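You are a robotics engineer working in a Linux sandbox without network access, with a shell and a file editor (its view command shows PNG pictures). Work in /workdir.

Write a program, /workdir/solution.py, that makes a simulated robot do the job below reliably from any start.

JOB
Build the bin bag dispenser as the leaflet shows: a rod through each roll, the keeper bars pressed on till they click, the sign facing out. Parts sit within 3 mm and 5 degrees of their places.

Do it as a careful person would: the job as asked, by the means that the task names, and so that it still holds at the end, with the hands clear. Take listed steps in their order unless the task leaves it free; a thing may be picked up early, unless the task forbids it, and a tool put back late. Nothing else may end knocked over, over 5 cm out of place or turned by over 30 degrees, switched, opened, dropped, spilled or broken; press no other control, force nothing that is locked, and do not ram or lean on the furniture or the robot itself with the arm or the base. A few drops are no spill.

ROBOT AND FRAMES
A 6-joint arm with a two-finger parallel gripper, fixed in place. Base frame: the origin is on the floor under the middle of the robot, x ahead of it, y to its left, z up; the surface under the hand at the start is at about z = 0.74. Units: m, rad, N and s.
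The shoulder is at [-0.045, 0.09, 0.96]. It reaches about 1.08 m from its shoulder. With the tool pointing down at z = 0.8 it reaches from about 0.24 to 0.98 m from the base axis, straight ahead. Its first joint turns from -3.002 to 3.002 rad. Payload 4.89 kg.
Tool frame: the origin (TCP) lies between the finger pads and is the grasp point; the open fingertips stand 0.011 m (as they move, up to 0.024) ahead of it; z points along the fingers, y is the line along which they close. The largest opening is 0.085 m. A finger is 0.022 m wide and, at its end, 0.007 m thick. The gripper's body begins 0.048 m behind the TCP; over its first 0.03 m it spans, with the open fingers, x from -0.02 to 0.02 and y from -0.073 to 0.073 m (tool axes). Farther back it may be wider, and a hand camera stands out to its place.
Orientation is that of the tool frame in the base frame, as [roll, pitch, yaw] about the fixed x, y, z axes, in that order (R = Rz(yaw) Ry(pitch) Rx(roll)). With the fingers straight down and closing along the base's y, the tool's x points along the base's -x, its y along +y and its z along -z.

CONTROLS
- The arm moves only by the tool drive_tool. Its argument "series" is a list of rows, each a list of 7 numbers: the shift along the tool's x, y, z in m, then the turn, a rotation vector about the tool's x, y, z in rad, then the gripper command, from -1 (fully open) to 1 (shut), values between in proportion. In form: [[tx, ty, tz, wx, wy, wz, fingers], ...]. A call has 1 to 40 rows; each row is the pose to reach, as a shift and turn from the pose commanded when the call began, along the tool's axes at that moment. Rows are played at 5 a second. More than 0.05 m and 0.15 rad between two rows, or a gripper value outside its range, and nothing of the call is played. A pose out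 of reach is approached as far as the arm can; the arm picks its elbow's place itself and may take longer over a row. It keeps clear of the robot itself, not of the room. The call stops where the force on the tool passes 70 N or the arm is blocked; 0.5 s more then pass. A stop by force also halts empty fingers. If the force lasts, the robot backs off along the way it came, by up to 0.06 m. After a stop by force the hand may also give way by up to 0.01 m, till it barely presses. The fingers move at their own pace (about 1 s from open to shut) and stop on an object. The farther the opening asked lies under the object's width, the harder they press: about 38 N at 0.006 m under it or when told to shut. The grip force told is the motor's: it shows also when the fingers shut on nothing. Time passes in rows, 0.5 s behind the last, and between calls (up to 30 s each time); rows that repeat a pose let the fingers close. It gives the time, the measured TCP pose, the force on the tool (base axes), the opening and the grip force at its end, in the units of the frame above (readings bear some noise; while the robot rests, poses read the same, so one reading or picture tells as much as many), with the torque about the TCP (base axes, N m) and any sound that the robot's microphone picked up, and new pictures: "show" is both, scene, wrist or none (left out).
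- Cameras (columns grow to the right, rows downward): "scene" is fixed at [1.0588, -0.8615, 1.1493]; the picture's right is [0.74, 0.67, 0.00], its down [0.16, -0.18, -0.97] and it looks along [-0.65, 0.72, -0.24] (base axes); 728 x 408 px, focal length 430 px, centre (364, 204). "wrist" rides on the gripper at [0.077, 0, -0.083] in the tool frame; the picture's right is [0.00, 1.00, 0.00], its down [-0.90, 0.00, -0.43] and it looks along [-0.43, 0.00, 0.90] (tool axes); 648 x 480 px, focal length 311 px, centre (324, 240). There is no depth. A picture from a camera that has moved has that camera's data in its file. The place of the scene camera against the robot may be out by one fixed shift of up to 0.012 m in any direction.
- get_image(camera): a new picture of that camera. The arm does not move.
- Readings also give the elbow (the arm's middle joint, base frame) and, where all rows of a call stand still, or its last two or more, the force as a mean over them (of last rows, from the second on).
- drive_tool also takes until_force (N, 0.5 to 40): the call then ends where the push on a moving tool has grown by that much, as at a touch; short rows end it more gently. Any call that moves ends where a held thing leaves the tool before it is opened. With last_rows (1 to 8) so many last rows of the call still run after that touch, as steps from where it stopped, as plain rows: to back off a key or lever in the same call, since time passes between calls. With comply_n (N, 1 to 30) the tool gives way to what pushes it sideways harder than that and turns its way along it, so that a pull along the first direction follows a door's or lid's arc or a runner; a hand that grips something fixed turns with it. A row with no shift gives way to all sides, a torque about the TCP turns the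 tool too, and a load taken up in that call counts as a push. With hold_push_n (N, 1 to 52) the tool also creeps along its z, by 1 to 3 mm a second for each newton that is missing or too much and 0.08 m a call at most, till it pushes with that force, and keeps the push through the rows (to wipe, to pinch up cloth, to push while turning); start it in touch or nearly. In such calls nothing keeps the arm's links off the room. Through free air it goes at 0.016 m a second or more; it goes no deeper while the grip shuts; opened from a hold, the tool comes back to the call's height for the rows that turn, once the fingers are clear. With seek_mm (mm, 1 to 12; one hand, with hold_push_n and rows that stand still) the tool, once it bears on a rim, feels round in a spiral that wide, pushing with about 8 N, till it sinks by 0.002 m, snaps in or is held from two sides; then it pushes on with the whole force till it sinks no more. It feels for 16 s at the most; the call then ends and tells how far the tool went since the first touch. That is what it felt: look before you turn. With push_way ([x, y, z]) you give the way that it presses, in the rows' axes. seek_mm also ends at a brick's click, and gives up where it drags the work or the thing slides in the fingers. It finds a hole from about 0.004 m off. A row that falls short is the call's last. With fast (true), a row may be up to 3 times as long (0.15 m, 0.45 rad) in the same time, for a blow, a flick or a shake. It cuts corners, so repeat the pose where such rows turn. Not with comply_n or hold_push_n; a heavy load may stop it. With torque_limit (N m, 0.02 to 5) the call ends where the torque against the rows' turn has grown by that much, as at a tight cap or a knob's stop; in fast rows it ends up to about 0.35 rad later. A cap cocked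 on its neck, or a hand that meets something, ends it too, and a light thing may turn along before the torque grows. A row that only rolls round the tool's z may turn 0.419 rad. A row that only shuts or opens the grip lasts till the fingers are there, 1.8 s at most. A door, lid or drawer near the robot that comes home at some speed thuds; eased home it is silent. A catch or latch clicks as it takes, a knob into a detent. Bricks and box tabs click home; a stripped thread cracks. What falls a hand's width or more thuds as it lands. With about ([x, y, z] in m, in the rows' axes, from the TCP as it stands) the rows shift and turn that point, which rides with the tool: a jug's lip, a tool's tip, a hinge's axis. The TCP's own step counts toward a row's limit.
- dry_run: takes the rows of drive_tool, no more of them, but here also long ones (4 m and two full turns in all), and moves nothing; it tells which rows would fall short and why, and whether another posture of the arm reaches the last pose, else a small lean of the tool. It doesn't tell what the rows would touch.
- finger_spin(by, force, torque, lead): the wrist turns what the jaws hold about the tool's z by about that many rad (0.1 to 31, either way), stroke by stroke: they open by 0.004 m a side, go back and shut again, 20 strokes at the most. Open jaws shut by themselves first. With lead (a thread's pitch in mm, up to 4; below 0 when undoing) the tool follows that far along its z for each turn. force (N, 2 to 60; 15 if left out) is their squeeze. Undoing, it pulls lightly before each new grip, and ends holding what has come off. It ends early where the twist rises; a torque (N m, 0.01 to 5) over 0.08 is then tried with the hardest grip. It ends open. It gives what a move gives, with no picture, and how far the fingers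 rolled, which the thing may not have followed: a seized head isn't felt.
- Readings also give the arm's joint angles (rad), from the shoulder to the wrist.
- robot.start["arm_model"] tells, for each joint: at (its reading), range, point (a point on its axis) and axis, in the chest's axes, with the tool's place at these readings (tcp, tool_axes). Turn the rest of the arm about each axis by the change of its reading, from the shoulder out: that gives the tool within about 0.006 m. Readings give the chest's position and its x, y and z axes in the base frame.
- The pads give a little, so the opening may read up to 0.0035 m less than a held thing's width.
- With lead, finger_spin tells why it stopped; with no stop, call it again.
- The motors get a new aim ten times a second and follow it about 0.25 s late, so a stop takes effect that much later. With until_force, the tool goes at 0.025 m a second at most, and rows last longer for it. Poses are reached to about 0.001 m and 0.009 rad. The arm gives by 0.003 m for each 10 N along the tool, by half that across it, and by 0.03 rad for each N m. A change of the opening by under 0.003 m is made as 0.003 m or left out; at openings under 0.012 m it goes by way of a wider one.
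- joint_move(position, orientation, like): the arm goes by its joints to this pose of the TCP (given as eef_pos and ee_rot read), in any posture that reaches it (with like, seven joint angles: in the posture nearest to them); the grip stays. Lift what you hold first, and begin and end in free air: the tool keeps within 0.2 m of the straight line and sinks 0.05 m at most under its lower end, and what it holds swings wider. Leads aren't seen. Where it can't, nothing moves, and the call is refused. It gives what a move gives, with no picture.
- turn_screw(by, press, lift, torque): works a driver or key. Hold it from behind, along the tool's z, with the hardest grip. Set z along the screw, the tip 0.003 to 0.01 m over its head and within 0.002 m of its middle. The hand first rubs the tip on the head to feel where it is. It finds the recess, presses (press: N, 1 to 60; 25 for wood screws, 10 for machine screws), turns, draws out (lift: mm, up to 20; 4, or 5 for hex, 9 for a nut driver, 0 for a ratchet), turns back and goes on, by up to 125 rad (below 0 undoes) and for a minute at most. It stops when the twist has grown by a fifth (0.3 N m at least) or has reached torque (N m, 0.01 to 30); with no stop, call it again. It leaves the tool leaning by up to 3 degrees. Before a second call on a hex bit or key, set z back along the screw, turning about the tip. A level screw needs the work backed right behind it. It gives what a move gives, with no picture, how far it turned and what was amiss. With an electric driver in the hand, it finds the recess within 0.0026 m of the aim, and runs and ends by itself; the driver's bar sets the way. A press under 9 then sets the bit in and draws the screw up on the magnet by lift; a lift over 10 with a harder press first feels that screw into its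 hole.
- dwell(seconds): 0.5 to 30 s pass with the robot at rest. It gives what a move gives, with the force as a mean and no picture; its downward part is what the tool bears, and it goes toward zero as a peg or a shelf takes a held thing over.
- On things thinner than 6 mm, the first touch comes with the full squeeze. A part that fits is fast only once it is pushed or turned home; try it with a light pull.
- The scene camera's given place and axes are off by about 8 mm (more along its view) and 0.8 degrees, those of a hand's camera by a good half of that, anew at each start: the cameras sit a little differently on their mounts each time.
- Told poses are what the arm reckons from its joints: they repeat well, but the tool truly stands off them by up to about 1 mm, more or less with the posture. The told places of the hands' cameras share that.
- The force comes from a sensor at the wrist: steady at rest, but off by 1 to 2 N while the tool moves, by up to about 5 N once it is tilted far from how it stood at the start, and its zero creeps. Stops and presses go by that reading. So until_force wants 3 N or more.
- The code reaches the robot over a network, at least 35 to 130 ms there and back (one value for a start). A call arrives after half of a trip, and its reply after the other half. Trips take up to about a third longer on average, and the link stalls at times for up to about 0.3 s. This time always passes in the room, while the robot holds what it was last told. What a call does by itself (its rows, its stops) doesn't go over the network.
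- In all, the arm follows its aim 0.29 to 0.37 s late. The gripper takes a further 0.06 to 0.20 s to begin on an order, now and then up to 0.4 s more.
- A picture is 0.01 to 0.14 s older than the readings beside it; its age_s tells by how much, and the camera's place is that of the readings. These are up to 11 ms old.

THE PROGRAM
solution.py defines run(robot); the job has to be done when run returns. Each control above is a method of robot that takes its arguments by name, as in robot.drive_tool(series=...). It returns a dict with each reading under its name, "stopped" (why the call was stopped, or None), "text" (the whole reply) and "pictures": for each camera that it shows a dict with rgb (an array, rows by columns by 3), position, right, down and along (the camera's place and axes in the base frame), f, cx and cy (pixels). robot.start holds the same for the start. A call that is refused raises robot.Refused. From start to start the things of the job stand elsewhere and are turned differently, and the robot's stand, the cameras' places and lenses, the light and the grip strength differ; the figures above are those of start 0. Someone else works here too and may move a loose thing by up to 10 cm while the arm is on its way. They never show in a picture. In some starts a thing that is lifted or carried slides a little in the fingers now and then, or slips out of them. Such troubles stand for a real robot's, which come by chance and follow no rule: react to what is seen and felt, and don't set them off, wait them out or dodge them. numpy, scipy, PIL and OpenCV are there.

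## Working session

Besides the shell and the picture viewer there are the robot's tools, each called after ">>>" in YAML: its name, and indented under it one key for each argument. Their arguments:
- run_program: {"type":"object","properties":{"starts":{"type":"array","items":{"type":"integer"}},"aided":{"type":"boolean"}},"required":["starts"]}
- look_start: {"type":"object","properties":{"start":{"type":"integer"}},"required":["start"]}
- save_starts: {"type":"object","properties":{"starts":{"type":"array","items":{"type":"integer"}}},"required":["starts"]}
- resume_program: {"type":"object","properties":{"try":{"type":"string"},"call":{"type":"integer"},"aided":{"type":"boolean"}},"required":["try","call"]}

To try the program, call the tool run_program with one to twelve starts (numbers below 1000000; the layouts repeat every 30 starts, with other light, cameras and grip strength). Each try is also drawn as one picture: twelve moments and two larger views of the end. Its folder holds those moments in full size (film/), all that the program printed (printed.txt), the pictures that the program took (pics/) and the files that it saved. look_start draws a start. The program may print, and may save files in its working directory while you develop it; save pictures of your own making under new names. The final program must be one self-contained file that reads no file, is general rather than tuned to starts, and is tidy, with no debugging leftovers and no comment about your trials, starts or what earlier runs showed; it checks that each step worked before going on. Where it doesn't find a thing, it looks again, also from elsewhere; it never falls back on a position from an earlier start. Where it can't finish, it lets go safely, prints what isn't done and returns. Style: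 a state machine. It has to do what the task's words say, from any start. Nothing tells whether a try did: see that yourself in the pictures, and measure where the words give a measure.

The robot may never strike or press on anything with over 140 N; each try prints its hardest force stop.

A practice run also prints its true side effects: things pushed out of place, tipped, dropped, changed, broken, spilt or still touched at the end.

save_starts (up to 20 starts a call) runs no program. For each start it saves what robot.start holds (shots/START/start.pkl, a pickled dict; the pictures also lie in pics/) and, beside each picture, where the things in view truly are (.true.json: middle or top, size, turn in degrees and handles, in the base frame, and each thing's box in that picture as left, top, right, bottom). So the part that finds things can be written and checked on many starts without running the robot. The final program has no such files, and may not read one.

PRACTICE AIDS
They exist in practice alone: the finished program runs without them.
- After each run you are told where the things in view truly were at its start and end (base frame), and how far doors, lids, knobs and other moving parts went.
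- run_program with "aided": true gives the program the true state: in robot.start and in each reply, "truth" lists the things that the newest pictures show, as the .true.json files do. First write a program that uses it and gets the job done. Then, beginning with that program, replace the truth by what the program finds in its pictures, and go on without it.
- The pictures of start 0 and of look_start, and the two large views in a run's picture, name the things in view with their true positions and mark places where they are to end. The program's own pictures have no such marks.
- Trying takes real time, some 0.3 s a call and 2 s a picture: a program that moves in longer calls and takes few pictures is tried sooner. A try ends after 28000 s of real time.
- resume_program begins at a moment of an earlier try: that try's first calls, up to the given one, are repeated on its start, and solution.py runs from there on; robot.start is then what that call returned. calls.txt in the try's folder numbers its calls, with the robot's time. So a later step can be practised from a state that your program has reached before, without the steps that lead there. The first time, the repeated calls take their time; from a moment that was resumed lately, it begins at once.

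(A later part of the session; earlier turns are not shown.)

```bash
cd /workdir; cat src/c_vision.py
```

```text
# ---------------------------------------------------------------- seeing

def between(value, lo, hi, soft):
    return np.clip((value - lo) / soft + 0.5, 0, 1) * np.clip((hi - value) / soft + 0.5, 0, 1)


def told_pose(picture):
    axes = np.column_stack([picture[k] for k in ("right", "down", "along")])
    return Pose(picture["position"], Rotation.from_matrix(axes).as_matrix())


class Camera:
    """The hand camera: its lens, how it really sits against its told place, and the table's grey in it."""

    def __init__(self, picture, tool):
        self.mount, self.error = tool.inv() @ told_pose(picture), Pose()
        self.f, self.centre = picture["f"], vec(picture["cx"], picture["cy"]) - 0.5
        self.size = np.shape(picture["rgb"])[:2]
        self.grey = None
        self.mask_margin = 20

    def project(self, local):
        depth = np.maximum(local[..., 2], 1e-3)
        return local[..., :2] / depth[..., None] * self.f + self.centre, depth

    def beside_hand(self, opening):
        """The pixels that the hand leaves free."""
        hand = np.zeros(self.size, np.uint8)
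        for solid in hand_shape(round(opening * 1000)).solids[:5]:
            pixels, _ = self.project((self.mount @ self.error).inv() @ solid.corners)
            cv2.fillConvexPoly(hand, cv2.convexHull(np.clip(pixels, -4000, 4000).round().astype(np.int32)), 1)
        clear = 1 - cv2.dilate(hand, np.ones((2 * self.mask_margin + 1,) * 2, np.uint8))
        clear[:4] = clear[-4:] = clear[:, :4] = clear[:, -4:] = 0
        return clear

    def learn_grey(self, pictures):
        """Takes the commonest tint among the lighter pixels for that of the table."""
        pixels = np.vstack([cv2.blur(np.asarray(p["rgb"], np.float32), (3, 3))[:self.size[0] // 2:4, ::4].reshape(-1, 3)
                            for p in pictures]) + 1
        light = pixels.mean(1)
        pixels = pixels[light > 0.6 * np.percentile(light, 85)]
        tint = np.log(pixels[:, [0, 2]] / pixels[:, 1:2])
        counts, a, b = np.histogram2d(*tint.T, bins=60, range=[(-0.3, 0.3), (-0.4, 0.2)])
        i, j = np.unravel_index(cv2.GaussianBlur(counts, (0, 0), 1.5).argmax(), counts.shape)
        off = np.linalg.norm(tint - (a[i] + 0.005, b[j] + 0.005), axis=1)
        self.grey = np.median(pixels[off < 0.04], axis=0).astype(np.float32)


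class Edges:
    """Outline points of a part, and for each the edges that the picture shows along its outward normal."""

    def __init__(self, view, part, scene, reach):
        self.view, self.reach = view, reach
        self.points, self.pixels, along, self.across, change, either, self.crease = view.outline(part, scene)
        way = view.project(self.points + 1e-3 * part.pose.R[:, 1])[0] - self.pixels
        self.endwise = np.abs((way * self.across).sum(1)) > 0.6 * np.linalg.norm(way, axis=1)
        self.weight = np.where(either & ~self.crease, 0.5, 1)
        steps = np.arange(-reach - 1.0, reach + 1.01, 0.5)
        line = self.pixels[:, None] + steps[None, :, None] * self.across[:, None]
        profile = sum(view.sample(view.rgb, line + s * along[:, None]) for s in (-1, 0, 1)) / 3
        slope = ((profile[:, 2:] - profile[:, :-2]) * change[:, None]).sum(2)
        slope[either] = np.abs(slope[either])
        a, b, c = slope[:, :-2], slope[:, 1:-1], slope[:, 2:]
        self.strength = np.where((b >= a) & (b > c), b, 0)
        self.shifts = steps[2:-2] + 0.25 * ((a - c) / np.minimum(a - 2 * b + c, -1e-6)).clip(-1, 1)

    @staticmethod
    def sureness(strength):
        return np.clip((strength - 0.02) / 0.04, 0, 1)

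    def likeliest(self):
        """How far out each point's edge is seen, and how surely."""
        merit = self.strength * (1 - 0.5 * (self.shifts / self.reach) ** 2)
        pick = np.arange(len(merit)), merit.argmax(1)
        return self.shifts[pick], self.sureness(merit[pick]) * self.weight

    def support(self, points):
        """For each set of moved outline points, the share of side points plus that of end points that lie on edges."""
        bump = np.exp(-0.5 * (np.arange(-5, 6) / 2.0) ** 2)
        hits = np.zeros((len(self.points), self.strength.shape[1] + 12))
        for k, height in enumerate(bump):
            band = hits[:, 1 + k:1 + k + self.strength.shape[1]]
            np.maximum(band, height * self.sureness(self.strength), out=band)
        hits -= cv2.blur(hits, (25, 1))
        shift = ((self.view.project(points)[0] - self.pixels) * self.across).sum(-1)
        column = np.clip(np.round(2 * (shift + self.reach)).astype(int) + 6, 0, hits.shape[1] - 1)
        share = np.where(self.endwise, 1 / max(self.endwise.sum(), 3), 1 / max((~self.endwise).sum(), 8))
        return hits[np.arange(len(self.points)), column] @ share


class View:
    """One picture of the hand camera."""

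    def __init__(self, picture, opening, camera):
        self.told, self.camera, self.opening = told_pose(picture), camera, opening
        self.rgb = cv2.GaussianBlur(np.asarray(picture["rgb"], np.float32), (0, 0), 0.7) / camera.grey
        self.clear = camera.beside_hand(opening)
        self.maps = {}

    @property
    def pose(self):
        return self.told @ self.camera.error

    @classmethod
    def of_fingers(cls, shots, camera):
        """What stays the same in pictures taken at one opening, as a view in the tool frame."""
        picture, opening = shots[0]
        view = cls({**picture, "rgb": np.median([p["rgb"] for p, _ in shots], axis=0)}, opening, camera)
        view.told, view.clear = camera.mount, np.ones_like(view.clear)
        return view

    def project(self, points):
        return self.camera.project(self.pose.inv() @ points)

    def rays(self, pixels):
        local = np.column_stack([(pixels - self.camera.centre) / self.camera.f, np.ones(len(pixels))])
        return (local / np.linalg.norm(local, axis=1, keepdims=True)) @ self.pose.R.T

    def likeness(self, paint):
        """How much each pixel looks like this paint, from 0 to 1."""
        if not self.maps:
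            r, g, b = (cv2.GaussianBlur(self.rgb, (0, 0), 0.7) + 0.03).transpose(2, 0, 1)
            light, red, blue = (r + g + b) / 3, np.log(r / g), np.log(b / g)
            grey = between(red, -0.12, 0.14, 0.08) * between(blue, -0.22, 0.15, 0.1)
            self.maps = {
                PALE: grey * between(light, 0.6, 9, 0.15),
                WHITE: grey * between(light, 0.7, 9, 0.2),
                BOARD: grey * between(light, 1.12, 9, 0.2),
                STEEL: grey,
                SLATE: between(light, 0.04, 0.78, 0.1) * between(red, -0.4, 0.03, 0.08) * between(blue, -0.05, 0.38, 0.08),
                WOOD: between(light, 0.08, 1.3, 0.05) * between(red, 0.17, 0.6, 0.08) * between(blue, -1.2, -0.22, 0.1),
                ORANGE: between(light, 0.25, 9, 0.1) * between(red, 0.52, 9, 0.14) * between(blue, -9, -0.2, 0.1),
                BLUE: between(red, -9, -0.2, 0.1) * between(blue, 0.32, 9, 0.12),
                GREEN: between(red, -9, -0.25, 0.1) * between(blue, -9, -0.2, 0.1),
                BLACK: between(light, -1, 0.5, 0.15) * between(red, -0.15, 0.18, 0.1) * between(blue, -0.2, 0.2, 0.1),
                BORE: between(light, -1, 0.45, 0.15) * between(red, -0.1, 9, 0.1)}
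        return self.maps[paint]

    @staticmethod
    def sample(image, pixels):
        """Values of an image at pixels given as rows of points."""
        if not pixels.size:
            return np.zeros(pixels.shape[:2] + image.shape[2:])
        pixels = pixels.astype(np.float32)
        return cv2.remap(image, pixels[..., 0], pixels[..., 1], cv2.INTER_LINEAR)

    def shows(self, pixels):
        return self.sample(self.clear, pixels[None])[0] > 0

    def outline(self, part, scene):
        """Edge points of a part at which this view should show a change of paint or, from close by, of shade.

        Creases and bare steel may be lighter on either side, so their edges count either way.
        """
        shape, pose, eye = part.shape, part.pose, self.pose.p
        sight = pose.inv() @ eye - shape.points
        front1, front2 = (shape.face1 * sight).sum(1) > 0, (shape.face2 * sight).sum(1) > 0
        close = (np.linalg.norm(sight, axis=1) < 0.2) & (part.width > 0)
        index = np.flatnonzero(np.where(close, front1 | front2, front1 != front2))
        points = pose @ shape.points[index]
        pixels, depth = self.project(points)
        along = self.project(points + 1e-3 * shape.tangents[index] @ pose.R.T)[0] - pixels
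        stretch = np.linalg.norm(along, axis=1) + 1e-9
        along /= stretch[:, None]
        keep = (depth > 0.03) & (stretch > 0.1e-3 * self.camera.f / depth) & self.shows(pixels)
        index, points, pixels, along = (a[keep] for a in (index, points, pixels, along))
        across = along[:, ::-1] * (1, -1)
        distance = np.linalg.norm(points - eye, axis=1)
        (d1, p1, n1), (d2, p2, n2) = (cast(scene, eye, self.rays(pixels + s * across)) for s in (-0.8, 0.8))
        own = shape.paints[index]
        crease = close[index] & (p1 == p2) & ((n1 * n2).sum(1) < 0.85) & (np.abs(along[:, 0]) > 0.9)
        first = np.where(crease, np.abs(d1 - distance) < np.abs(d2 - distance), p1 == own)
        keep = ((p1 != p2) | crease) & (p1 != PRINT) & (p2 != PRINT) & (np.where(first, p1, p2) == own)
        keep &= np.abs(np.where(first, d1, d2) - distance) < 0.03
        keep &= np.where(first, d2, d1) > distance - 0.003
        change = COLOURS[p2] - COLOURS[p1]
        either = crease | (np.minimum(p1, p2) <= PALE) & (np.maximum(p1, p2) == STEEL)
        change -= change.mean(1, keepdims=True) * np.where((p1 == WOOD) | (p2 == WOOD), 0.6, 0.3)[:, None]
        change[either] = 1.0
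        size = np.linalg.norm(change, axis=1)
        keep &= size > 0.1
        outward = np.where(first, 1.0, -1.0)[:, None]
        return (points[keep], pixels[keep], along[keep], (across * outward)[keep],
                (change * outward)[keep] / size[keep, None], either[keep], crease[keep])

    def colours(self, part, scene):
        """For pixels in which the part should show, how much they look like its paints."""
        corners, _ = self.project(part.pose @ part.shape.corners)
        lo, hi = np.clip([corners.min(0), corners.max(0)], 0, self.camera.size[::-1])
        pixels = np.mgrid[lo[0]:hi[0]:3.0, lo[1]:hi[1]:3.0].reshape(2, -1).T
        pixels = pixels[self.shows(pixels)]
        depth, paint, _ = cast([part], self.pose.p, self.rays(pixels))
        keep = (paint != NOTHING) & (paint != PRINT)
        pixels, depth, paint = pixels[keep], depth[keep], paint[keep]
        keep = cast([p for p in scene if p is not part], self.pose.p, self.rays(pixels))[0] > depth
        return [self.likeness(k)[int(v), int(u)] for (u, v), k in zip(pixels[keep], paint[keep])]


class Freedom:
    """The motions open to a part, and how far each is expected to go.

    `spread` has six entries: shifts along, then turns about, the axes of `frame`.
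    """

    def __init__(self, part, spread, frame=None):
        self.part, self.spread = part, np.array(spread, float)
        self.offset = part.pose.inv() @ (frame or part.pose)
        self.free = np.flatnonzero(self.spread)
        self.moved = np.zeros(6)

    def rates(self, points, pull):
        frame = self.part.pose @ self.offset
        return np.hstack([pull @ frame.R, np.cross(points - frame.p, pull) @ frame.R])[:, self.free]

    def step(self, values):
        change = np.zeros(6)
        change[self.free] = values
        self.moved += change
        self.part.local = self.part.local @ self.offset @ Pose(change[:3], turn(change[3:])) @ self.offset.inv()


WIDE, NARROW, FINE = (9, 7, 5, 4, 3, 2.5), (5, 4, 3, 2.5), (2, 2)


def fit(views, scene, freedoms, reaches=NARROW, calibrate=False, fingers=None):
    """Moves parts (and, to calibrate, the camera on its mount) till their outlines lie on seen edges.

    `fingers` is a view in the tool frame whose finger pads then tie the camera to the hand.
    """
    camera = views[0].camera
    ends = np.cumsum([0] + [len(f.free) for f in freedoms])
    swell, mount = [0.3], [0.005, 0.005, 0.008, 0.008, 0.008, 0.008]
    spread = np.concatenate([f.spread[f.free] for f in freedoms] + [swell] + [mount] * calibrate)
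    sights = [(view, part, scene, 1) for view, part in product(views, scene)
              if any(part.goes_with(freedom.part) for freedom in freedoms)]
    if fingers:
        pads = Part("pads", pads_shape(fingers.opening))
        sights.append((fingers, pads, [pads], 20))
    for reach in reaches:
        blocks = []
        for view, part, around, weight in sights:
            edges = Edges(view, part, around, reach)
            local = view.pose.inv() @ edges.points
            slant = -(edges.across * local[:, :2]).sum(1) / local[:, 2]
            pull = np.column_stack([edges.across, slant]) * camera.f / local[:, 2:]
            rates = np.zeros((len(local), len(spread)))
            for k, freedom in enumerate(freedoms):
                if part.goes_with(freedom.part):
                    rates[:, ends[k]:ends[k + 1]] = freedom.rates(edges.points, pull @ view.pose.R.T)
                    rates[:, ends[-1]] = ~edges.crease
            if calibrate:
                rates[:, -6:] = np.column_stack([-pull, -np.cross(local, pull)])
            shift, trust = edges.likeliest()
            blocks.append((rates, shift, trust * weight))
        rates, shift, trust = (np.concatenate(b) for b in zip(*blocks))
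        gone, change = np.zeros(len(spread)), np.zeros(len(spread))
        gone[:ends[-1]] = np.concatenate([f.moved[f.free] for f in freedoms])
        for scale in (reach, reach / 2, reach / 4, reach / 6, reach / 6):
            weight = trust / (1 + ((shift - rates @ change) / scale) ** 2)
            normal = (rates.T * weight) @ rates + np.diag(spread ** -2)
            change = np.linalg.solve(normal, rates.T @ (weight * shift) - gone / spread ** 2)
        for k, freedom in enumerate(freedoms):
            freedom.step(change[ends[k]:ends[k + 1]])
        if calibrate:
            camera.error = camera.error @ Pose(change[-6:-3], turn(change[-3:]))


def align(view, scene, part, frame, shifts, turns):
    """Tries every pair of a shift and a turn (in the axes of `frame`) on a part, and makes the likeliest one."""
    edges = Edges(view, part, scene, 45)
    local, best = frame.inv() @ edges.points, (-math.inf, Pose())
    for rotvec in turns:
        merit = edges.support(frame @ (local @ turn(rotvec).T + shifts[:, None]))
        merit -= 20 * np.linalg.norm(shifts, axis=1) + np.linalg.norm(rotvec)
        if merit.max() > best[0]:
            best = merit.max(), Pose(shifts[merit.argmax()], turn(rotvec))
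    part.pose = frame @ best[1] @ frame.inv() @ part.pose


Evidence = namedtuple("Evidence", "sides ends colour count")


def evidence(views, scene, *parts, slack=1.3):
    """The shares of the parts' side edges, end edges and surface that the views bear out, and the edges' number."""
    hits, endwise, colours = [], [], []
    for view, part in product(views, parts):
        edges = Edges(view, part, scene, slack + 1.7)
        shift, trust = edges.likeliest()
        hits.append((trust > 0.2) & (np.abs(shift) < slack))
        endwise.append(edges.endwise)
        colours += view.colours(part, scene)
    hits, endwise = np.concatenate(hits), np.concatenate(endwise)
    return Evidence(hits[~endwise].sum() / max((~endwise).sum(), 8), hits[endwise].sum() / max(endwise.sum(), 3),
                    sum(colours) / max(len(colours), 10), len(hits))


def search(views, parts, centre, reach, yaws, count):
    """Where on the table the parts, moved as one, match the pictures' colours best.

    Returns motions that map present poses to found ones, the best first.
    """
    cell = 0.004
    frame = flat(*parts[0].centre[:2], 0, parts[0].pose.yaw)
    corners = frame.inv() @ np.vstack([p.pose @ p.shape.corners for p in parts])
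    size = int(np.linalg.norm(corners[:, :2], axis=1).max() / cell) + 4
    line = np.arange(-size, size + 0.1, 0.5) * cell
    spots = np.stack(np.meshgrid(line, line, [2.0]), -1).reshape(-1, 3)
    depth, paint, _ = cast(parts, frame @ spots, np.tile(-UP, (len(spots), 1)))
    away, nearest = distance_transform_edt((paint == NOTHING).reshape(len(line), -1), return_indices=True)
    spots[:, 2] = 2.0 - depth.reshape(away.shape)[tuple(nearest)].ravel()
    rim = ((away > 2) & (away < 7)).ravel()
    use = ((paint != NOTHING) | rim) & (paint != STEEL) & (paint != PRINT)
    spots, paint = spots[use], paint[use]
    zone = (spots[:, 1] > corners[:, 1].max() - 0.015) * 1 - (spots[:, 1] < corners[:, 1].min() + 0.015)
    telling = set(paint) - {NOTHING, PALE, WHITE, BORE}
    unlike = {view: 1 - np.max([view.likeness(k) for k in telling], axis=0) for view in views}

    line = np.arange(-size - int(reach / cell), size + int(reach / cell) + 1) * cell
    ground = np.stack(np.meshgrid(line + centre[0], line + centre[1]), -1)
    tier, layers = np.round(spots[:, 2] / max(0.01, np.ptp(spots[:, 2]) / 8)), []
    for kind, height in sorted(set(zip(paint, tier))):
        members = (paint == kind) & (tier == height)
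        if members.sum() < 9:
            continue
        plane = np.dstack([ground, np.full(ground.shape[:2], spots[members, 2].mean())])
        total, seen = 0.08, 0.2
        for view in views:
            alike = view.likeness(kind) if kind != NOTHING else unlike[view]
            pixels, _ = view.project(plane)
            clear = view.sample(view.clear, pixels)
            total, seen = total + view.sample(alike, pixels) * clear, seen + clear
        layers += [((kind, z), spots[members & (zone == z), :2], (total / seen).astype(np.float32))
                   for z in (-1, 0, 1) if (members & (zone == z)).sum() > 8]

    best, best_yaw = 0.0, 0.0
    for yaw in yaws:
        sums, counts = {}, Counter()
        for key, members, image in layers:
            cells = np.round(members @ turn(UP * yaw)[:2, :2].T / cell).astype(int).clip(-size, size) + size
            stamp = np.zeros((2 * size + 1, 2 * size + 1), np.float32)
            np.add.at(stamp, (cells[:, 1], cells[:, 0]), 1)
            sums[key] = sums.get(key, 0) + cv2.matchTemplate(image, stamp, cv2.TM_CCORR)
            counts[key] += len(members)
        score = np.mean([np.log(np.maximum(sums[k] / counts[k], 0) + 0.03) for k in sums], axis=0) + 10
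        best_yaw, best = np.where(score > best, yaw, best_yaw), np.maximum(score, best)

    found = []
    for _ in range(count):
        i, j = np.unravel_index(best.argmax(), best.shape)
        found.append(flat(*ground[i + size, j + size], 0, best_yaw[i, j]) @ frame.inv())
        best[max(i - 6, 0):i + 7, max(j - 6, 0):j + 7] = 0
    return found
```

```bash
cd /workdir; cat src/d_arm.py src/e_bench.py src/f_pilot.py
```

```text
# ---------------------------------------------------------------- the arm

class Setback(Exception):
    """A step did not work as it should."""


class Kinematics:
    """The arm in its elbow-up posture: what it reaches, and where its links are then."""

    UPPER, FORE, SIDE, WRIST, TOOL = 0.425, 0.392, 0.134, 0.1, 0.242
    LINK_RADIUS = 0.06
    MAST = (-0.17, -0.16)
    ROLL_LIMIT = 2.99

    def __init__(self, start):
        self.origin = vec(*start["chest position"]) + (0.06, 0.0, 0.0)

    def solve(self, pose):
        """Returns the last joint's angle, the reach to spare and the joints from the elbow on."""
        z = pose.R[:, 2]
        wrist = pose.p - self.TOOL * z - self.origin
        swing = heading_of(wrist) - math.asin(min(1.0, self.SIDE / max(math.hypot(*wrist[:2]), 1e-6)))
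        out, side = level(swing), level(swing + math.pi / 2)
        link = unit(np.cross(z, side))
        roll = math.atan2(np.cross(-link, pose.R[:, 0]) @ z, -link @ pose.R[:, 0])
        fore_end = wrist - self.WRIST * link - self.SIDE * side
        reach = np.linalg.norm(fore_end)
        lift = math.atan2(fore_end[2], fore_end @ out) + math.acos(
            min(1.0, (reach ** 2 + self.UPPER ** 2 - self.FORE ** 2) / (2 * reach * self.UPPER)))
        elbow = self.UPPER * (out * math.cos(lift) + UP * math.sin(lift))
        spare = min(self.UPPER + self.FORE - 0.006 - reach, reach - 0.135, fore_end @ out - 0.08,
                    0.92 - abs(z @ side), math.dist(elbow[:2], self.MAST) - 0.135, (self.ROLL_LIMIT - abs(roll)) / 8)
        joints = [elbow, fore_end, wrist - self.WRIST * link, wrist, wrist + 0.06 * z]
        return roll, spare, np.array(joints) + self.origin

    def spare(self, pose):
        return self.solve(pose)[1]

    def links(self, pose):
        joints = self.solve(pose)[2]
        return np.linspace(joints[:-1], joints[1:], 9).reshape(-1, 3)

    def with_roll(self, p, z, roll):
        """The pose at `p` that points along `z` with the last joint at `roll`."""
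        x = unit(np.cross(level(heading_of(p) + math.pi / 2), z) + 1e-9)
        pose = Pose(p, np.column_stack([x, np.cross(z, x), z]))
        return pose @ Pose(R=turn(UP * (roll - self.solve(pose)[0])))

    def drawn_in(self, pose):
        """The pose shifted level, towards the middle of the arm's range, till the arm reaches it with ease."""
        wrist = pose.p - self.TOOL * pose.R[:, 2] - self.origin
        way = level(heading_of(wrist)) * np.sign(0.5 - math.hypot(*wrist[:2]))
        roll = np.clip(self.solve(pose)[0], 0.06 - self.ROLL_LIMIT, self.ROLL_LIMIT - 0.06)
        for distance in np.arange(0, 0.3, 0.01):
            drawn = self.with_roll(pose.p + way * distance, pose.R[:, 2], roll) if distance else pose
            if self.spare(drawn) > 0.006:
                return drawn
        return pose

    def sweep(self, a, b):
        """A way from a to b that swings round the arm's foot and turns the last joint within its range."""
        def polar(pose):
            wrist = pose.p - self.TOOL * pose.R[:, 2] - self.origin
            azimuth = heading_of(wrist)
            return np.r_[azimuth, math.hypot(*wrist[:2]), pose.p[2], self.solve(pose)[0],
                         turn(-UP * azimuth) @ pose.R[:, 2]]

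        first, last = polar(a), polar(b)

        def way(s):
            azimuth, radius, height, roll, *z = first + s * (last - first)
            z = turn(UP * azimuth) @ unit(z)
            return self.with_roll(np.r_[(self.origin + level(azimuth) * radius + self.TOOL * z)[:2], height], z, roll)

        return way


def straight(a, b):
    swing = rotvec_of(a.R.T @ b.R)
    return lambda s: Pose(a.p + s * (b.p - a.p), a.R @ turn(s * swing))


def distances(a, b):
    return np.linalg.norm(b.p - a.p), np.linalg.norm(rotvec_of(a.R.T @ b.R))


def steps(way, length=0.04):
    """Poses along a way, after its start, near enough to each other to be rows."""
    count = 1
    while True:
        poses = [way(k / count) for k in range(count + 1)]
        excess = (np.array([distances(a, b) for a, b in zip(poses, poses[1:])]) / (length, 0.14)).max()
        if excess <= 1 or count > 200:
            return poses[1:]
        count = math.ceil(count * min(excess, 8))


class Arm:
    """Drives the tool through poses given in the base frame; `aim` is the pose that was last commanded."""

    FULL_OPENING = 0.085

    def __init__(self, robot):
        self.robot, self.reading = robot, robot.start
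        self.aim, self.asked = self.pose, self.opening
        self.sounds = []

    @property
    def pose(self):
        return Pose(self.reading["eef_pos"], Rotation.from_euler("xyz", self.reading["ee_rot"]).as_matrix())

    @property
    def opening(self):
        return self.reading["opening"]

    @property
    def force(self):
        return vec(*self.reading["ft_force"])

    def picture(self):
        return (self.reading.get("pictures") or {}).get("wrist") or \
            self.robot.get_image(camera="wrist")["pictures"]["wrist"]

    def play(self, poses, **options):
        """One call; tells whether all of its rows were played."""
        fingers = float(np.clip(1 - 2 * self.asked / self.FULL_OPENING, -1, 1))
        rows = [[*q.p.tolist(), *rotvec_of(q.R).tolist(), fingers] for q in (self.aim.inv() @ p for p in poses)]
        self.reading = self.robot.drive_tool(series=rows, **options)
        self.sounds.append(str(self.reading.get("heard") or ""))
        arrived = not self.reading["stopped"] and not any(key.startswith("out of reach") for key in self.reading)
        if arrived:
            self.aim = straight(poses[-1], self.pose)(0.25 if np.linalg.norm(self.force) < 3 else 0.0)
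        else:
            line = [straight(a, b)(s) for a, b in zip([self.aim] + poses, poses) for s in np.linspace(0, 1, 21)]
            self.aim = min(line, key=lambda pose: np.dot(distances(pose, self.pose), (1, 0.05)))
            if distances(self.aim, self.pose)[0] > 0.005:
                self.aim = self.pose
        return arrived

    def grip(self, opening):
        self.asked = opening
        self.play([self.aim])

    def follow(self, poses, rest=2, **options):
        poses = poses + poses[-1:] * rest
        return all(self.play(poses[first:first + 40], **options) for first in range(0, len(poses), 40))

    def move(self, goal, length=0.02, **options):
        if not self.follow(steps(straight(self.aim, goal), length), **options):
            raise Setback("the arm was held up on its way")

    def feel(self, goal, force):
        """Goes slowly towards the pose; tells whether it got there without meeting that force."""
        return self.follow(steps(straight(self.aim, goal), 0.004), rest=0, until_force=force)


# ---------------------------------------------------------------- the things on the table

ON_TABLE = (0.01, 0.01, 0, 0, 0, 0.1)
IN_SLOT = (0.0003, 0.006, 0, 0, 0.03, 0.003)
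LYING = (0.001, 0.008, 0, 0, 0, 0.01)
IN_HAND = (0.004, 0.0004, 0.004, 0.004, 0.04, 0.004)
LOOSE = (0.002, 0.005, 0.004, 0.03, 0.03, 0.02)

STANDING = Pose((0, 0, ROLL_HALF), turn((-math.pi / 2, 0, 0)))


class Bench:
    """What is known of the things on the table."""

    def __init__(self):
        self.table = Part("table", None, local=flat(0, 0, TABLE_Z))
        self.hand = Part("hand", None)
        self.base = Part("base", base_shape(), self.table)
        self.rack = Part("plate rack", rack_shape(), self.table)
        self.rest = Part("rod rest", rest_shape(), self.table)
        self.leaflet = Part("leaflet", leaflet_shape(), self.table)
        self.plates = [Part("side plate", plate_shape(), self.rack, flat(x, 0, RACK_FLOOR), 0.006)
                       for x in (-RACK_PITCH, 0)]
        self.sign = Part("sign", sign_shape(), self.rack, flat(RACK_PITCH, 0, RACK_FLOOR), 0.004)
        self.rods = [Part("rod", rod_shape(), self.rest, flat(x, 0, REST_ROD_Z), 2 * ROD_R)
                     for x in (-REST_PITCH, 0, REST_PITCH)]
        self.rolls = [Part(f"{name} roll", roll_shape(paint), self.table, STANDING, 2 * ROLL_R)
                      for name, paint in (("blue", BLUE), ("green", GREEN), ("black", BLACK))]
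        self.keepers = [Part("keeper bar", keeper_shape(), self.table, width=0.016) for _ in range(2)]
        self.parts = [self.base, self.rack, self.rest, self.leaflet, *self.rolls, *self.keepers,
                      *self.plates, self.sign, *self.rods]
        for part in self.parts:
            part.lost = part.carrier is self.table

    @property
    def scene(self):
        return [part for part in self.parts if part.known]

    def group(self, part):
        """The part and all that it carries."""
        return [part] + [p for p in self.parts if p is not part and p.goes_with(part) and not p.lost]

    def root(self, part):
        """The thing on the table, or in the hand, that carries the part."""
        return part if part.carrier in (self.table, self.hand) else self.root(part.carrier)

    def freedom(self, part):
        if part.carrier is self.hand:
            return Freedom(part, IN_HAND, self.hand.pose)
        if part.carrier is self.table:
            return Freedom(part, ON_TABLE, Pose(part.centre))
        if part.round:
            return Freedom(part, LYING, upright(part.pose))
        return Freedom(part, IN_SLOT)

    def refine(self, views, part, reaches=NARROW):
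        """Fits the part together with what carries it and what that carries."""
        fit(views, self.scene, [self.freedom(p) for p in self.group(self.root(part))], reaches)

    def confirm(self, views, part):
        """Tells whether the views show the part about where it is thought to be, and if so takes its place from them."""
        group = self.group(self.root(part))
        before = [p.local for p in group]
        for reaches in (NARROW, WIDE):
            self.refine(views, part, reaches)
            if self.borne_out(views, part):
                return True
            for p, local in zip(group, before):
                p.local = local
        return False

    def confirm_held(self, view, part):
        """The same for the held part, which may have slid and swung between the pads."""
        def refined():
            self.refine([view], part, FINE)
            seen = evidence([view], self.scene, part)
            return (seen.sides + seen.ends if seen.ends > 0.3 and seen.colour > 0.5 else 0.0), part.local

        before = part.local
        merit, local = refined()
        if merit < 1.7:
            part.local = before
            shifts = np.array(list(product(np.arange(-12, 12.1, 0.5), (-0.4, 0, 0.4), np.arange(-6, 12.1)))) / 1000
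            for scale in (1, 0.25):
                align(view, self.scene, part, self.hand.pose, shifts * scale,
                      np.outer(np.arange(-12, 13) * 0.015 * scale, EYE[1]))
            merit, local = max((1.1 * merit, local), refined(), key=lambda result: result[0])
        part.local = local if merit else before
        return merit > 0

    def confirm_as_one(self, view, thing):
        """The same for a thing on the table and all on it, taken as one piece."""
        before = thing.local
        for reaches in (NARROW, WIDE):
            fit([view], self.scene, [self.freedom(thing)], reaches)
            seen = evidence([view], self.scene, *self.group(thing))
            if seen.sides > 0.5 and seen.ends > 0.3:
                return True
            thing.local = before
        return False

    def borne_out(self, views, part):
        seen = evidence(views, self.scene, part, slack=2.0 if part in self.rods else 1.3)
        return seen.sides > 0.45 and seen.ends > 0.3 and seen.colour > 0.5

    def gone(self, view):
        """The things on the table that the view shows not to be where they were."""
        scene = self.scene
        colours = {p: view.colours(p, scene) for p in scene if p.carrier is self.table and p is not self.leaflet}
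        return [part for part, values in colours.items() if len(values) > 60 and np.mean(values) < 0.35]

    def calibrate(self, views, reaches, fingers=None):
        freedoms = [self.freedom(part) for part in self.scene]
        fit(views, self.scene, [Freedom(self.table, (0, 0, 0.0005, 0, 0, 0))] + freedoms, reaches, True, fingers)

    def find(self, views, part, centre, reach, slack=1.3):
        """Searches the views for a thing on the table; tells whether they show it."""
        group, start = self.group(part), part.pose
        others = [p for p in self.scene if p not in group]
        round_about = abs(start.R[2, 1]) > 0.9
        yaws = [0.0] if round_about else np.radians(np.arange(0, 360, 4))
        best = None, 0.0
        for rank, motion in enumerate(search(views, group, centre, reach, yaws, 16)):
            if rank >= 2 and best[1] > 0.72:
                break
            part.pose = motion @ start
            if any(part.gap(other, 0.0) < -0.006 for other in others):
                continue
            fit(views, others + group, [self.freedom(part)], WIDE)
            if any(part.gap(other, 0.0) < -0.006 for other in others):
                continue
            merit = np.mean([np.prod(evidence(views, others + group, p, slack=slack)[:3]) ** (1 / 3) for p in group])
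            if merit > best[1]:
                best = part.pose, merit
        part.lost = best[1] < 0.55
        part.pose = start if part.lost else best[0]
        return not part.lost


# ---------------------------------------------------------------- getting about

def straddle(frame, along, depth, width, way, lean=0.0, tilt=0.0):
    """A tool pose across a long part, the fingertips `depth` past a point of the frame's y axis.

    The hand faces along `way` times that axis, leans along it and tilts about it.
    """
    R = frame.R @ turn((0, tilt, 0)) @ hand_axes(way * math.pi / 2, lean)
    return Pose(frame @ (0, along, 0) + R[:, 2] * (depth - tips_ahead(width)), R)


def raised(pose, height):
    """The pose drawn back upwards, in the plane between the fingers."""
    closing = pose.R[:, 1]
    return pose.moved(height * unit(UP - closing * closing[2]))


def cheapest(options, trouble):
    """Of (cost, choice) pairs, the least sum of cost and trouble, with its choice."""
    best = math.inf, None
    for cost, choice in sorted(options, key=lambda option: option[0]):
        if cost >= best[0]:
            break
        best = min(best, (cost + trouble(choice), choice), key=lambda option: option[0])
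    return best


class Pilot:
    """Chooses and drives ways for the hand that keep it, and what it holds, clear of the known things."""

    CRUISE = 0.185       # on long ways nothing hangs lower than this over the table

    def __init__(self, robot, bench):
        self.arm, self.bench, self.kinematics = Arm(robot), bench, Kinematics(robot.start)
        self.camera = Camera(self.arm.picture(), self.arm.pose)
        self.track()

    def track(self, pose=None):
        """Puts the model of the hand where the hand is, or at a pose that is being weighed."""
        self.bench.hand.pose = pose or self.arm.pose

    def look(self):
        self.track()
        return View(self.arm.picture(), self.arm.opening, self.camera)

    def room(self, pose, opening, limit, ignore=(), floor=0.0):
        """The clearance of the arm, the hand and its load at this pose, as far as it is under `limit`."""
        hand, radius = self.bench.hand, self.kinematics.LINK_RADIUS
        hand.shape = hand_shape(round(opening * 1000))
        self.track(pose)
        scene = [p for p in self.bench.scene if p not in ignore]
        moving, links = [hand] + [p for p in scene if p.goes_with(hand)], self.kinematics.links(pose)
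        lowest = min(links[:, 2].min() - radius, *((p.pose @ p.shape.corners)[:, 2].min() for p in moving))
        room = min(limit, lowest - self.bench.table.pose.p[2] - floor)
        for thing in scene:
            if room > -0.002 and thing not in moving:
                room = min(thing.shape.gap(thing.pose.inv() @ links, room + radius) - radius,
                           *(p.gap(thing, room) for p in moving))
        self.track()
        return room

    def trouble(self, poses, opening, ignore=()):
        """How awkward these poses are: 0 where they are roomy and easy to reach, infinite where they cannot be."""
        spare = min(self.kinematics.spare(pose) for pose in poses)
        room = 0.008
        for pose in poses:
            if spare < 0 or (room := self.room(pose, opening, room, ignore)) < -0.001:
                return math.inf
        return 2 * max(0.0, 1 - spare / 0.025) + 5 * (1 - room / 0.008) ** 2

    def route(self, goal, opening):
        here, kin = self.arm.aim, self.kinematics
        near = distances(here, goal)[0] < 0.2
        tight = [min(0.01, self.room(pose, opening, 0.02) - 0.002) for pose in (here, goal)]
        for rise in [None] * int(near) + [0.2, 0.24, 0.29, 0.35, 0.42]:
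            if rise is None:
                legs = [(kin.sweep(here, goal), min(tight), 0.0)]
            else:
                over = [kin.drawn_in(p.at_height(max(p.p[2], TABLE_Z + rise))) for p in (here, goal)]
                legs = [(straight(here, over[0]), tight[0], 0.0), (kin.sweep(*over), 0.012, self.CRUISE - 0.012),
                        (straight(over[1], goal), tight[1], 0.0)]
            spare = min(0.0, kin.spare(here), kin.spare(goal)) - 0.004
            if all(kin.spare(pose) > spare and self.room(pose, opening, need, floor=floor) >= need - 1e-9
                   for way, need, floor in legs for pose in steps(way, 0.02)):
                return [pose for way, _, _ in legs if sum(distances(way(0), way(1))) > 1e-4 for pose in steps(way)]
        return None

    def travel(self, goal, opening=None):
        """Goes to a pose in free air, changing the opening of an empty hand on the way."""
        if opening is not None:
            self.arm.asked = opening
        route = self.route(goal, max(self.arm.opening, self.arm.asked))
        if route is None:
            raise Setback("there is no clear way for the hand")
        if not self.arm.follow(route or [goal]):
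            raise Setback("the arm was held up on its way")
        self.track()

    def aimed_at(self, point, distance, heading, lean):
        """The tool pose that shows the point in the part of the picture that the fingers leave free."""
        R = hand_axes(heading, lean)
        eye = point - distance * R @ self.camera.mount.R @ unit((0, -0.3, 1))
        return Pose(eye - R @ self.camera.mount.p, R)

    def viewpoints(self, part, distance, heading):
        """Poses from which the part can be seen, the best first; `heading` is the way to face if possible."""
        opening = self.arm.opening if self.load else Arm.FULL_OPENING
        clear, ranked = self.camera.beside_hand(opening), []
        points = part.pose @ part.shape.probes[::max(1, len(part.shape.probes) // 60)]
        for swing, lean in product(np.radians(np.arange(-180, 180, 30)), (-0.15, 0.05, 0.25, 0.45)):
            pose = self.aimed_at(part.centre, distance, heading + swing, lean)
            if self.kinematics.spare(pose) < 0.01 or self.room(pose, opening, 0.03) < 0.025:
                continue
            eye = pose @ self.camera.mount @ self.camera.error
            lengths = np.linalg.norm(points - eye.p, axis=1)
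            self.track(pose)
            hidden = cast([p for p in self.bench.scene if not p.goes_with(part)], eye.p,
                          (points - eye.p) / lengths[:, None])[0] < lengths - 0.02
            self.track()
            seen = View.sample(clear, self.camera.project(eye.inv() @ points)[0][None])[0] * ~hidden
            ranked.append((4 * seen.mean() - 0.4 * abs(swing) - abs(lean + 0.1), heading + swing, pose))
        chosen = []
        for _, facing, pose in sorted(ranked, key=lambda entry: -entry[0]):
            if all(abs(wrap(facing - other)) > 1.0 for other, _ in chosen):
                chosen.append((facing, pose))
        return [pose for _, pose in chosen]

    def look_from(self, pose):
        self.travel(pose, None if self.load else Arm.FULL_OPENING)
        return self.look()

    @property
    def load(self):
        return next((part for part in self.bench.parts if part.carrier is self.bench.hand), None)

    @property
    def heading(self):
        return heading_of(-self.arm.pose.R[:, 0])
```

```bash
cd /workdir; cat dev/spy.py dev/rp.py dev/lg dev/build.sh dev/resume.py dev/ed.py
```

```text
# ================================================================ development spy (not part of the program)
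import pickle, sys, time, traceback
_NAMES={'base':'dispenser base','leaflet':'dispenser leaflet','sign':'colour sign','blue roll':'blue bag roll','green roll':'green bag roll','black roll':'black bag roll'}
class Spy:
    def __init__(s,robot):
        s.r=robot; s.start=robot.start; s.Refused=robot.Refused; s.n=0; s.rec=[]; s.out=open('log.txt','w'); s.truth=robot.start.get('truth') or []; s.t=0; s.pics=0; s.models=[]
        s.keep('start',{},robot.start)
    def keep(s,name,kw,l):
        m={k:v for k,v in l.items() if k not in('pictures','text')}
        if l.get('pictures'):
            m['pictures']={c:dict(p,rgb=cv2.imencode('.png',np.asarray(p['rgb']))[1]) for c,p in l['pictures'].items() if c=='wrist'}; s.truth=l.get('truth') or []; s.pics+=1
        s.rec.append((name,kw,m))
    def say(s,*a): print(*a,file=s.out); s.out.flush()
    def __getattr__(s,name):
        def call(**kw):
            l=getattr(s.r,name)(**kw); s.n+=1; s.keep(name,kw,l); s.t=l.get('t',s.t)
            if name=='drive_tool':
                odd=[k[:12]+':'+str(v)[:70] for k,v in l.items() if k.startswith(('out of','heard'))]+(['STOP '+l['stopped'][:60]] if l['stopped'] else [])
                s.say(f"    .{s.n} t={l['t']} {len(kw['series'])}r {kw.get('until_force','')} {l['eef_pos']} F{l['ft_force']} o={l['opening']}",*odd)
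            return l
        return call
    def error(s,part):
        ts=[t for t in s.truth if t['name']==_NAMES.get(part.name,part.name)]
        if not ts: return ''
        c=part.pose@(0,0.0965,0.1325) if part.name=='leaflet' else part.centre
        t=min(ts,key=lambda t:np.linalg.norm(c-t['centre']))
        return 'err %s tilt %s'%((part.pose.R.T@(c-t['centre'])*1000).round(1).tolist(),t['tilt'])
def dump_state(j):
    b=j.bench; cam=j.pilot.camera; al=[b.table,b.hand]+b.parts
    return dict(parts=[(p.local.p.tolist(),p.local.R.tolist(),al.index(p.carrier) if p.carrier else None,p.lost) for p in al],
        cam=(cam.error.p.tolist(),cam.error.R.tolist(),None if cam.grey is None else cam.grey.tolist(),cam.mask_margin),done=[al.index(p) for p in j.done],surveyed=j.surveyed,asked=j.arm.asked)
def load_state(j,s):
    b=j.bench; cam=j.pilot.camera; al=[b.table,b.hand]+b.parts
    for p,(q,R,c,lost) in zip(al,s['parts']): p.local=Pose(q,R); p.carrier=None if c is None else al[c]; p.lost=lost
    cam.error=Pose(*s['cam'][:2]); cam.grey=np.float32(s['cam'][2]); cam.mask_margin=s['cam'][3]; j.done={al[i] for i in s['done']}; j.surveyed=s['surveyed']; j.arm.asked=s['asked']
RESUME=None
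_run=run
def run(robot):
    spy=Spy(robot); job=[]
    def snap(tag):
        b=job[0].bench; cam=job[0].pilot.camera
        spy.models.append((spy.n,tag,dump_state(job[0])))
    def wrap_(cls,name,show):
        f=getattr(cls,name)
        def g(self,*a,**k):
            r=f(self,*a,**k); show(self,r,*a,**k); return r
        setattr(cls,name,g)
    def ev(b,views,p): return '%d/%d/%d'%tuple(100*np.array(evidence(views,b.scene,p))[:3])
    def on_borne(b,r,views,p): spy.say(f'  seen#{spy.n}',p.name,bool(r),ev(b,views,p),spy.error(p)); snap('seen '+p.name)
    def on_one(b,r,v,p): spy.say(f'  one#{spy.n}',p.name,bool(r),np.round(evidence([v],b.scene,*b.group(p)),2).tolist(),spy.error(p)); snap('one '+p.name)
    def on_find(b,r,views,p,*a,**k): spy.say(f'  find#{spy.n}',p.name,r,ev(b,views,p) if r else '',p.centre.round(3)); snap('find '+p.name)
    def on_cal(b,r,views,*a,**k): c=views[0].camera.error; spy.say('  cal',(c.p*1000).round(1),(rotvec_of(c.R)*1000).round(1),b.table.pose.p[2].round(4)); snap('cal')
    wrap_(Bench,'borne_out',on_borne); wrap_(Bench,'confirm_as_one',on_one); wrap_(Bench,'find',on_find); wrap_(Bench,'calibrate',on_cal)
    wrap_(Bench,'gone',lambda b,r,v: r and spy.say('  gone',[p.name for p in r]))
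    wrap_(Job,'next_state',lambda j,r: (spy.say('==',r.name,spy.n,'t',spy.t,'cpu %.0f'%time.process_time()),snap('== '+r.name)))
    wrap_(Job,'seated',lambda j,r,p,pl,v: (spy.say('  seated',r,'%d/%d/%d'%tuple(100*np.array(evidence([v],j.bench.scene,p,slack=2.0))[:3]),spy.error(p)),snap('seated')))
    def on_load(j,r,v):
        p=j.pilot.load; spy.say(f'  load#{spy.n}',p.name,ev(j.bench,[v],p),(p.local@p.shape.middle*1000).round(1).tolist(),'pitch %.1f'%math.degrees(math.asin(p.local.R[2,1])),'slope %.1f'%math.degrees(math.asin(p.pose.R[2,1])),spy.error(p)); snap('load')
    wrap_(Job,'measure_load',on_load)
    init=Job.__init__
    def init2(self,r):
        job.append(self); init(self,r)
        if RESUME: load_state(self,RESUME); self.pilot.track()
    Job.__init__=init2
    si=Setback.__init__
    def si2(self,*a): spy.say('!!',*a); snap('setback'); si(self,*a)
    Setback.__init__=si2
    try: _run(spy)
    except BaseException:
        spy.say(traceback.format_exc()); print(traceback.format_exc()[-600:])
    finally:
        pickle.dump((spy.rec,spy.models),open('rec.pkl','wb'))
"""offline: restore a Job at a snapshot of a run"""
import glob
exec(open('dev/lib.py').read())
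_s=open('dev/spy.py').read(); exec(_s[:_s.index('RESUME=None')])
def rundir(r):
    a=str(r).split('_'); return glob.glob(f'runs/{int(a[0]):03d}_start'+(a[1] if len(a)>1 else '*'))[0]
def dec(l):
    l=dict(l)
    if l.get('pictures'): l['pictures']={c:dict(p,rgb=cv2.imdecode(p['rgb'],1)) if np.ndim(p['rgb'])<3 else p for c,p in l['pictures'].items()}
    return l
class Stop(Exception): pass
class Fake:
    class Refused(Exception): pass
    def __init__(s,rec,n=0): s.rec=rec; s.start=dec(rec[0][2]); s.n=n; s.live=False
    def __getattr__(s,name):
        def call(**kw):
            if not s.live or s.n+1>=len(s.rec) or s.rec[s.n+1][0]!=name: raise Stop((s.n,name))
            s.n+=1; return dec(s.rec[s.n][2])
        return call
class Run:
    def __init__(s,r): s.dir=rundir(r); s.rec,s.models=pickle.load(open(s.dir+'/rec.pkl','rb'))
    def snap(s,n,tag=''):
        c=[m for m in s.models if m[0]<=n and tag in m[1]]
        return c[-1]
    def job(s,n,tag=''):
        m=s.snap(n,tag); f=Fake(s.rec,n); j=Job(f); load_state(j,m[2])
        k=n
        while 'eef_pos' not in s.rec[k][2]: k-=1
        j.arm.reading=dec(s.rec[k][2]); j.pilot.track(); return j
    def view(s,n,j):
        k=n
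        while 'opening' not in s.rec[k][2]: k-=1
        return View(dec(s.rec[n][2])['pictures']['wrist'],s.rec[k][2]['opening'],j.pilot.camera)
    def show(s,ns,scale=1,tag='',crop=None):
        ims=[]
        for n in ns:
            j=s.job(n,tag); im=draw(s.view(n,j),j.bench.scene,scale=scale)
            if crop: im=im[crop[1]*scale:crop[3]*scale,crop[0]*scale:crop[2]*scale].copy()
            cv2.putText(im,str(n),(5,18),0,0.6,(0,255,255),2); ims.append(im)
        return ims
def save(ims,cols=2,path='v/a.png'):
    while len(ims)%cols and len(ims)>cols: ims=ims+[ims[0]*0]
    cv2.imwrite(path,np.vstack([np.hstack(ims[i:i+cols]) for i in range(0,len(ims),cols)]))
if __name__=='__main__' and len(sys.argv)>2 and sys.argv[0].endswith('rp.py'):
    save(Run(sys.argv[1]).show([int(a) for a in sys.argv[2:]],scale=2 if len(sys.argv)==3 else 1))
#!/bin/bash
# dev/lg RUN_START [from-call] [to-call] : short log
r=${1%_*}; s=${1#*_}; [ "$r" = "$1" ] && s='*'
d=$(ls -d /workdir/runs/$(printf %03d $r)_start$s); awk -v n=${2:-0} -v m=${3:-99999} '{ if (match($0,/^    \.[0-9]+/)) c=substr($0,6,RLENGTH-5)+0; if (c>=n && c<=m) print }' $d/log.txt | ( [ -n "$ALL" ] && cat || grep -vP '^    \.[0-9]* t=[0-9.]* [0-9]*r  .*o=[0-9.]*$' ) | sed 's/STOP stopped in row \([0-9]*\): the force on the tool changed.*/TOUCH \1/' | cut -c1-170
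#!/bin/bash
cd /workdir; cat src/*.py > solution.py; [ "$1" = clean ] || cat dev/spy.py >> solution.py; python -m py_compile solution.py && python -m pyflakes solution.py 2>/dev/null; wc -l solution.py
"""dev/resume.py RUN CALL : appends the state at that call to solution.py"""
exec(open('dev/rp.py').read())
m=Run(sys.argv[1]).snap(int(sys.argv[2]),'=='); print(m[:2])
open('solution.py','a').write('RESUME=%r\n'%m[2])
def sub(f,a,b,c=1):
    f={'a':'src/a_geom.py','b':'src/b_shapes.py','c':'src/c_vision.py','d':'src/d_arm.py','e':'src/e_bench.py','f':'src/f_pilot.py','g':'src/g_job.py','h':'src/h_job.py'}.get(f,f)
    s=open(f).read(); assert s.count(a)>=1,(f,a); open(f,'w').write(s.replace(a,b) if c==0 else s.replace(a,b,c))
def cut(f,a,b,new):
    f={'a':'src/a_geom.py','b':'src/b_shapes.py','c':'src/c_vision.py','d':'src/d_arm.py','e':'src/e_bench.py','f':'src/f_pilot.py','g':'src/g_job.py','h':'src/h_job.py'}.get(f,f)
    s=open(f).read(); i=s.index(a); k=s.index(b,i+1) if b else len(s); open(f,'w').write(s[:i]+new+s[k:])
```

```bash
cd /workdir; ALL=1 dev/lg 16_1 305; python dev/rp.py 16_5 113 115; cp v/a.png v/b.png; python dev/rp.py 16_1 318 320 322 325
```

```text
    .305 t=602.5 6r  [0.5615, 0.5256, 1.1437] F[-0.3, 0.2, -0.9] o=0.0852
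  find#306 base True 46/67/56 [0.574 0.537 0.753]
    .307 t=610.4 6r  [0.6536, 0.481, 1.0347] F[-0.9, 0.1, -0.6] o=0.0852
  seen#308 base True 92/100/51 err [0.1, 0.8, 0.7] tilt 0
  seen#308 side plate True 77/100/99 err [-0.5, 0.5, 0.7] tilt 0
    .309 t=614.1 10r  [0.8236, 0.2371, 1.0015] F[-0.6, 0.9, -0.4] o=0.0852
  seen#310 keeper bar True 98/100/85 err [-0.7, -0.5, 0.9] tilt 0
    .311 t=619.0 19r  [0.8296, 0.2651, 0.8295] F[-0.4, 0.2, -0.7] o=0.0316
  one#312 keeper bar True [1.0, 1.0, 0.72, 82.0] err [-0.4, 0.7, 0.9] tilt 0
    .313 t=620.6 4r  [0.829, 0.2637, 0.7998] F[-0.6, 0.3, -0.3] o=0.0316
    .314 t=622.9 8r 7 [0.8289, 0.2637, 0.7705] F[0.0, 0.2, -0.6] o=0.0316
    .315 t=624.2 1r  [0.8289, 0.2636, 0.7706] F[-0.1, -0.1, -0.5] o=0.016
    .316 t=625.5 3r  [0.8287, 0.2636, 0.8001] F[-0.1, 0.4, -1.4] o=0.016
    .317 t=627.0 4r  [0.8288, 0.2639, 0.8298] F[-0.1, 0.5, -1.7] o=0.016
  load#318 keeper bar 100/100/67 [-36.4, 0.7, 22.5] pitch -0.5 slope 0.4 err [-0.8, 0.7, -0.8] tilt 0
    .319 t=633.6 28r  [0.6163, 0.4483, 0.9449] F[-0.3, 0.1, -0.9] o=0.016
  load#320 keeper bar 100/100/94 [-36.0, 0.1, 27.6] pitch 3.1 slope -3.6 err [-0.6, 1.1, -6.0] tilt 1
  one#320 base True [0.78, 0.8, 0.81, 618.0] err [0.3, 0.9, 0.7] tilt 0
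    .321 t=636.5 5r  [0.6158, 0.4478, 0.8601] F[-0.2, 0.2, -0.8] o=0.016
  load#322 keeper bar 97/100/96 [-35.7, 0.1, 27.9] pitch 3.6 slope -0.6 err [0.2, 0.8, -5.9] tilt 3
  one#322 base True [0.72, 0.77, 0.84, 349.0] err [0.2, 0.9, 0.7] tilt 0
    .323 t=638.7 3r  [0.6157, 0.4476, 0.8525] F[-0.3, 0.2, -1.0] o=0.016
    .324 t=640.8 7r 30 [0.6161, 0.4478, 0.8371] F[-4.0, -1.9, 19.7] o=0.016
  load#325 keeper bar 93/73/95 [-35.4, -0.1, 27.1] pitch 3.1 slope 0.4 err [0.6, 0.7, -3.8] tilt 1
    .326 t=643.9 1r  [0.6162, 0.4478, 0.8372] F[-0.4, 0.2, -0.7] o=0.026
    .327 t=645.1 3r  [0.6159, 0.4476, 0.8572] F[-0.2, 0.2, -0.8] o=0.026
    .328 t=646.2 2r  [0.6159, 0.448, 0.888] F[-0.3, 0.3, -1.0] o=0.026
!! the keeper bar did not click
```

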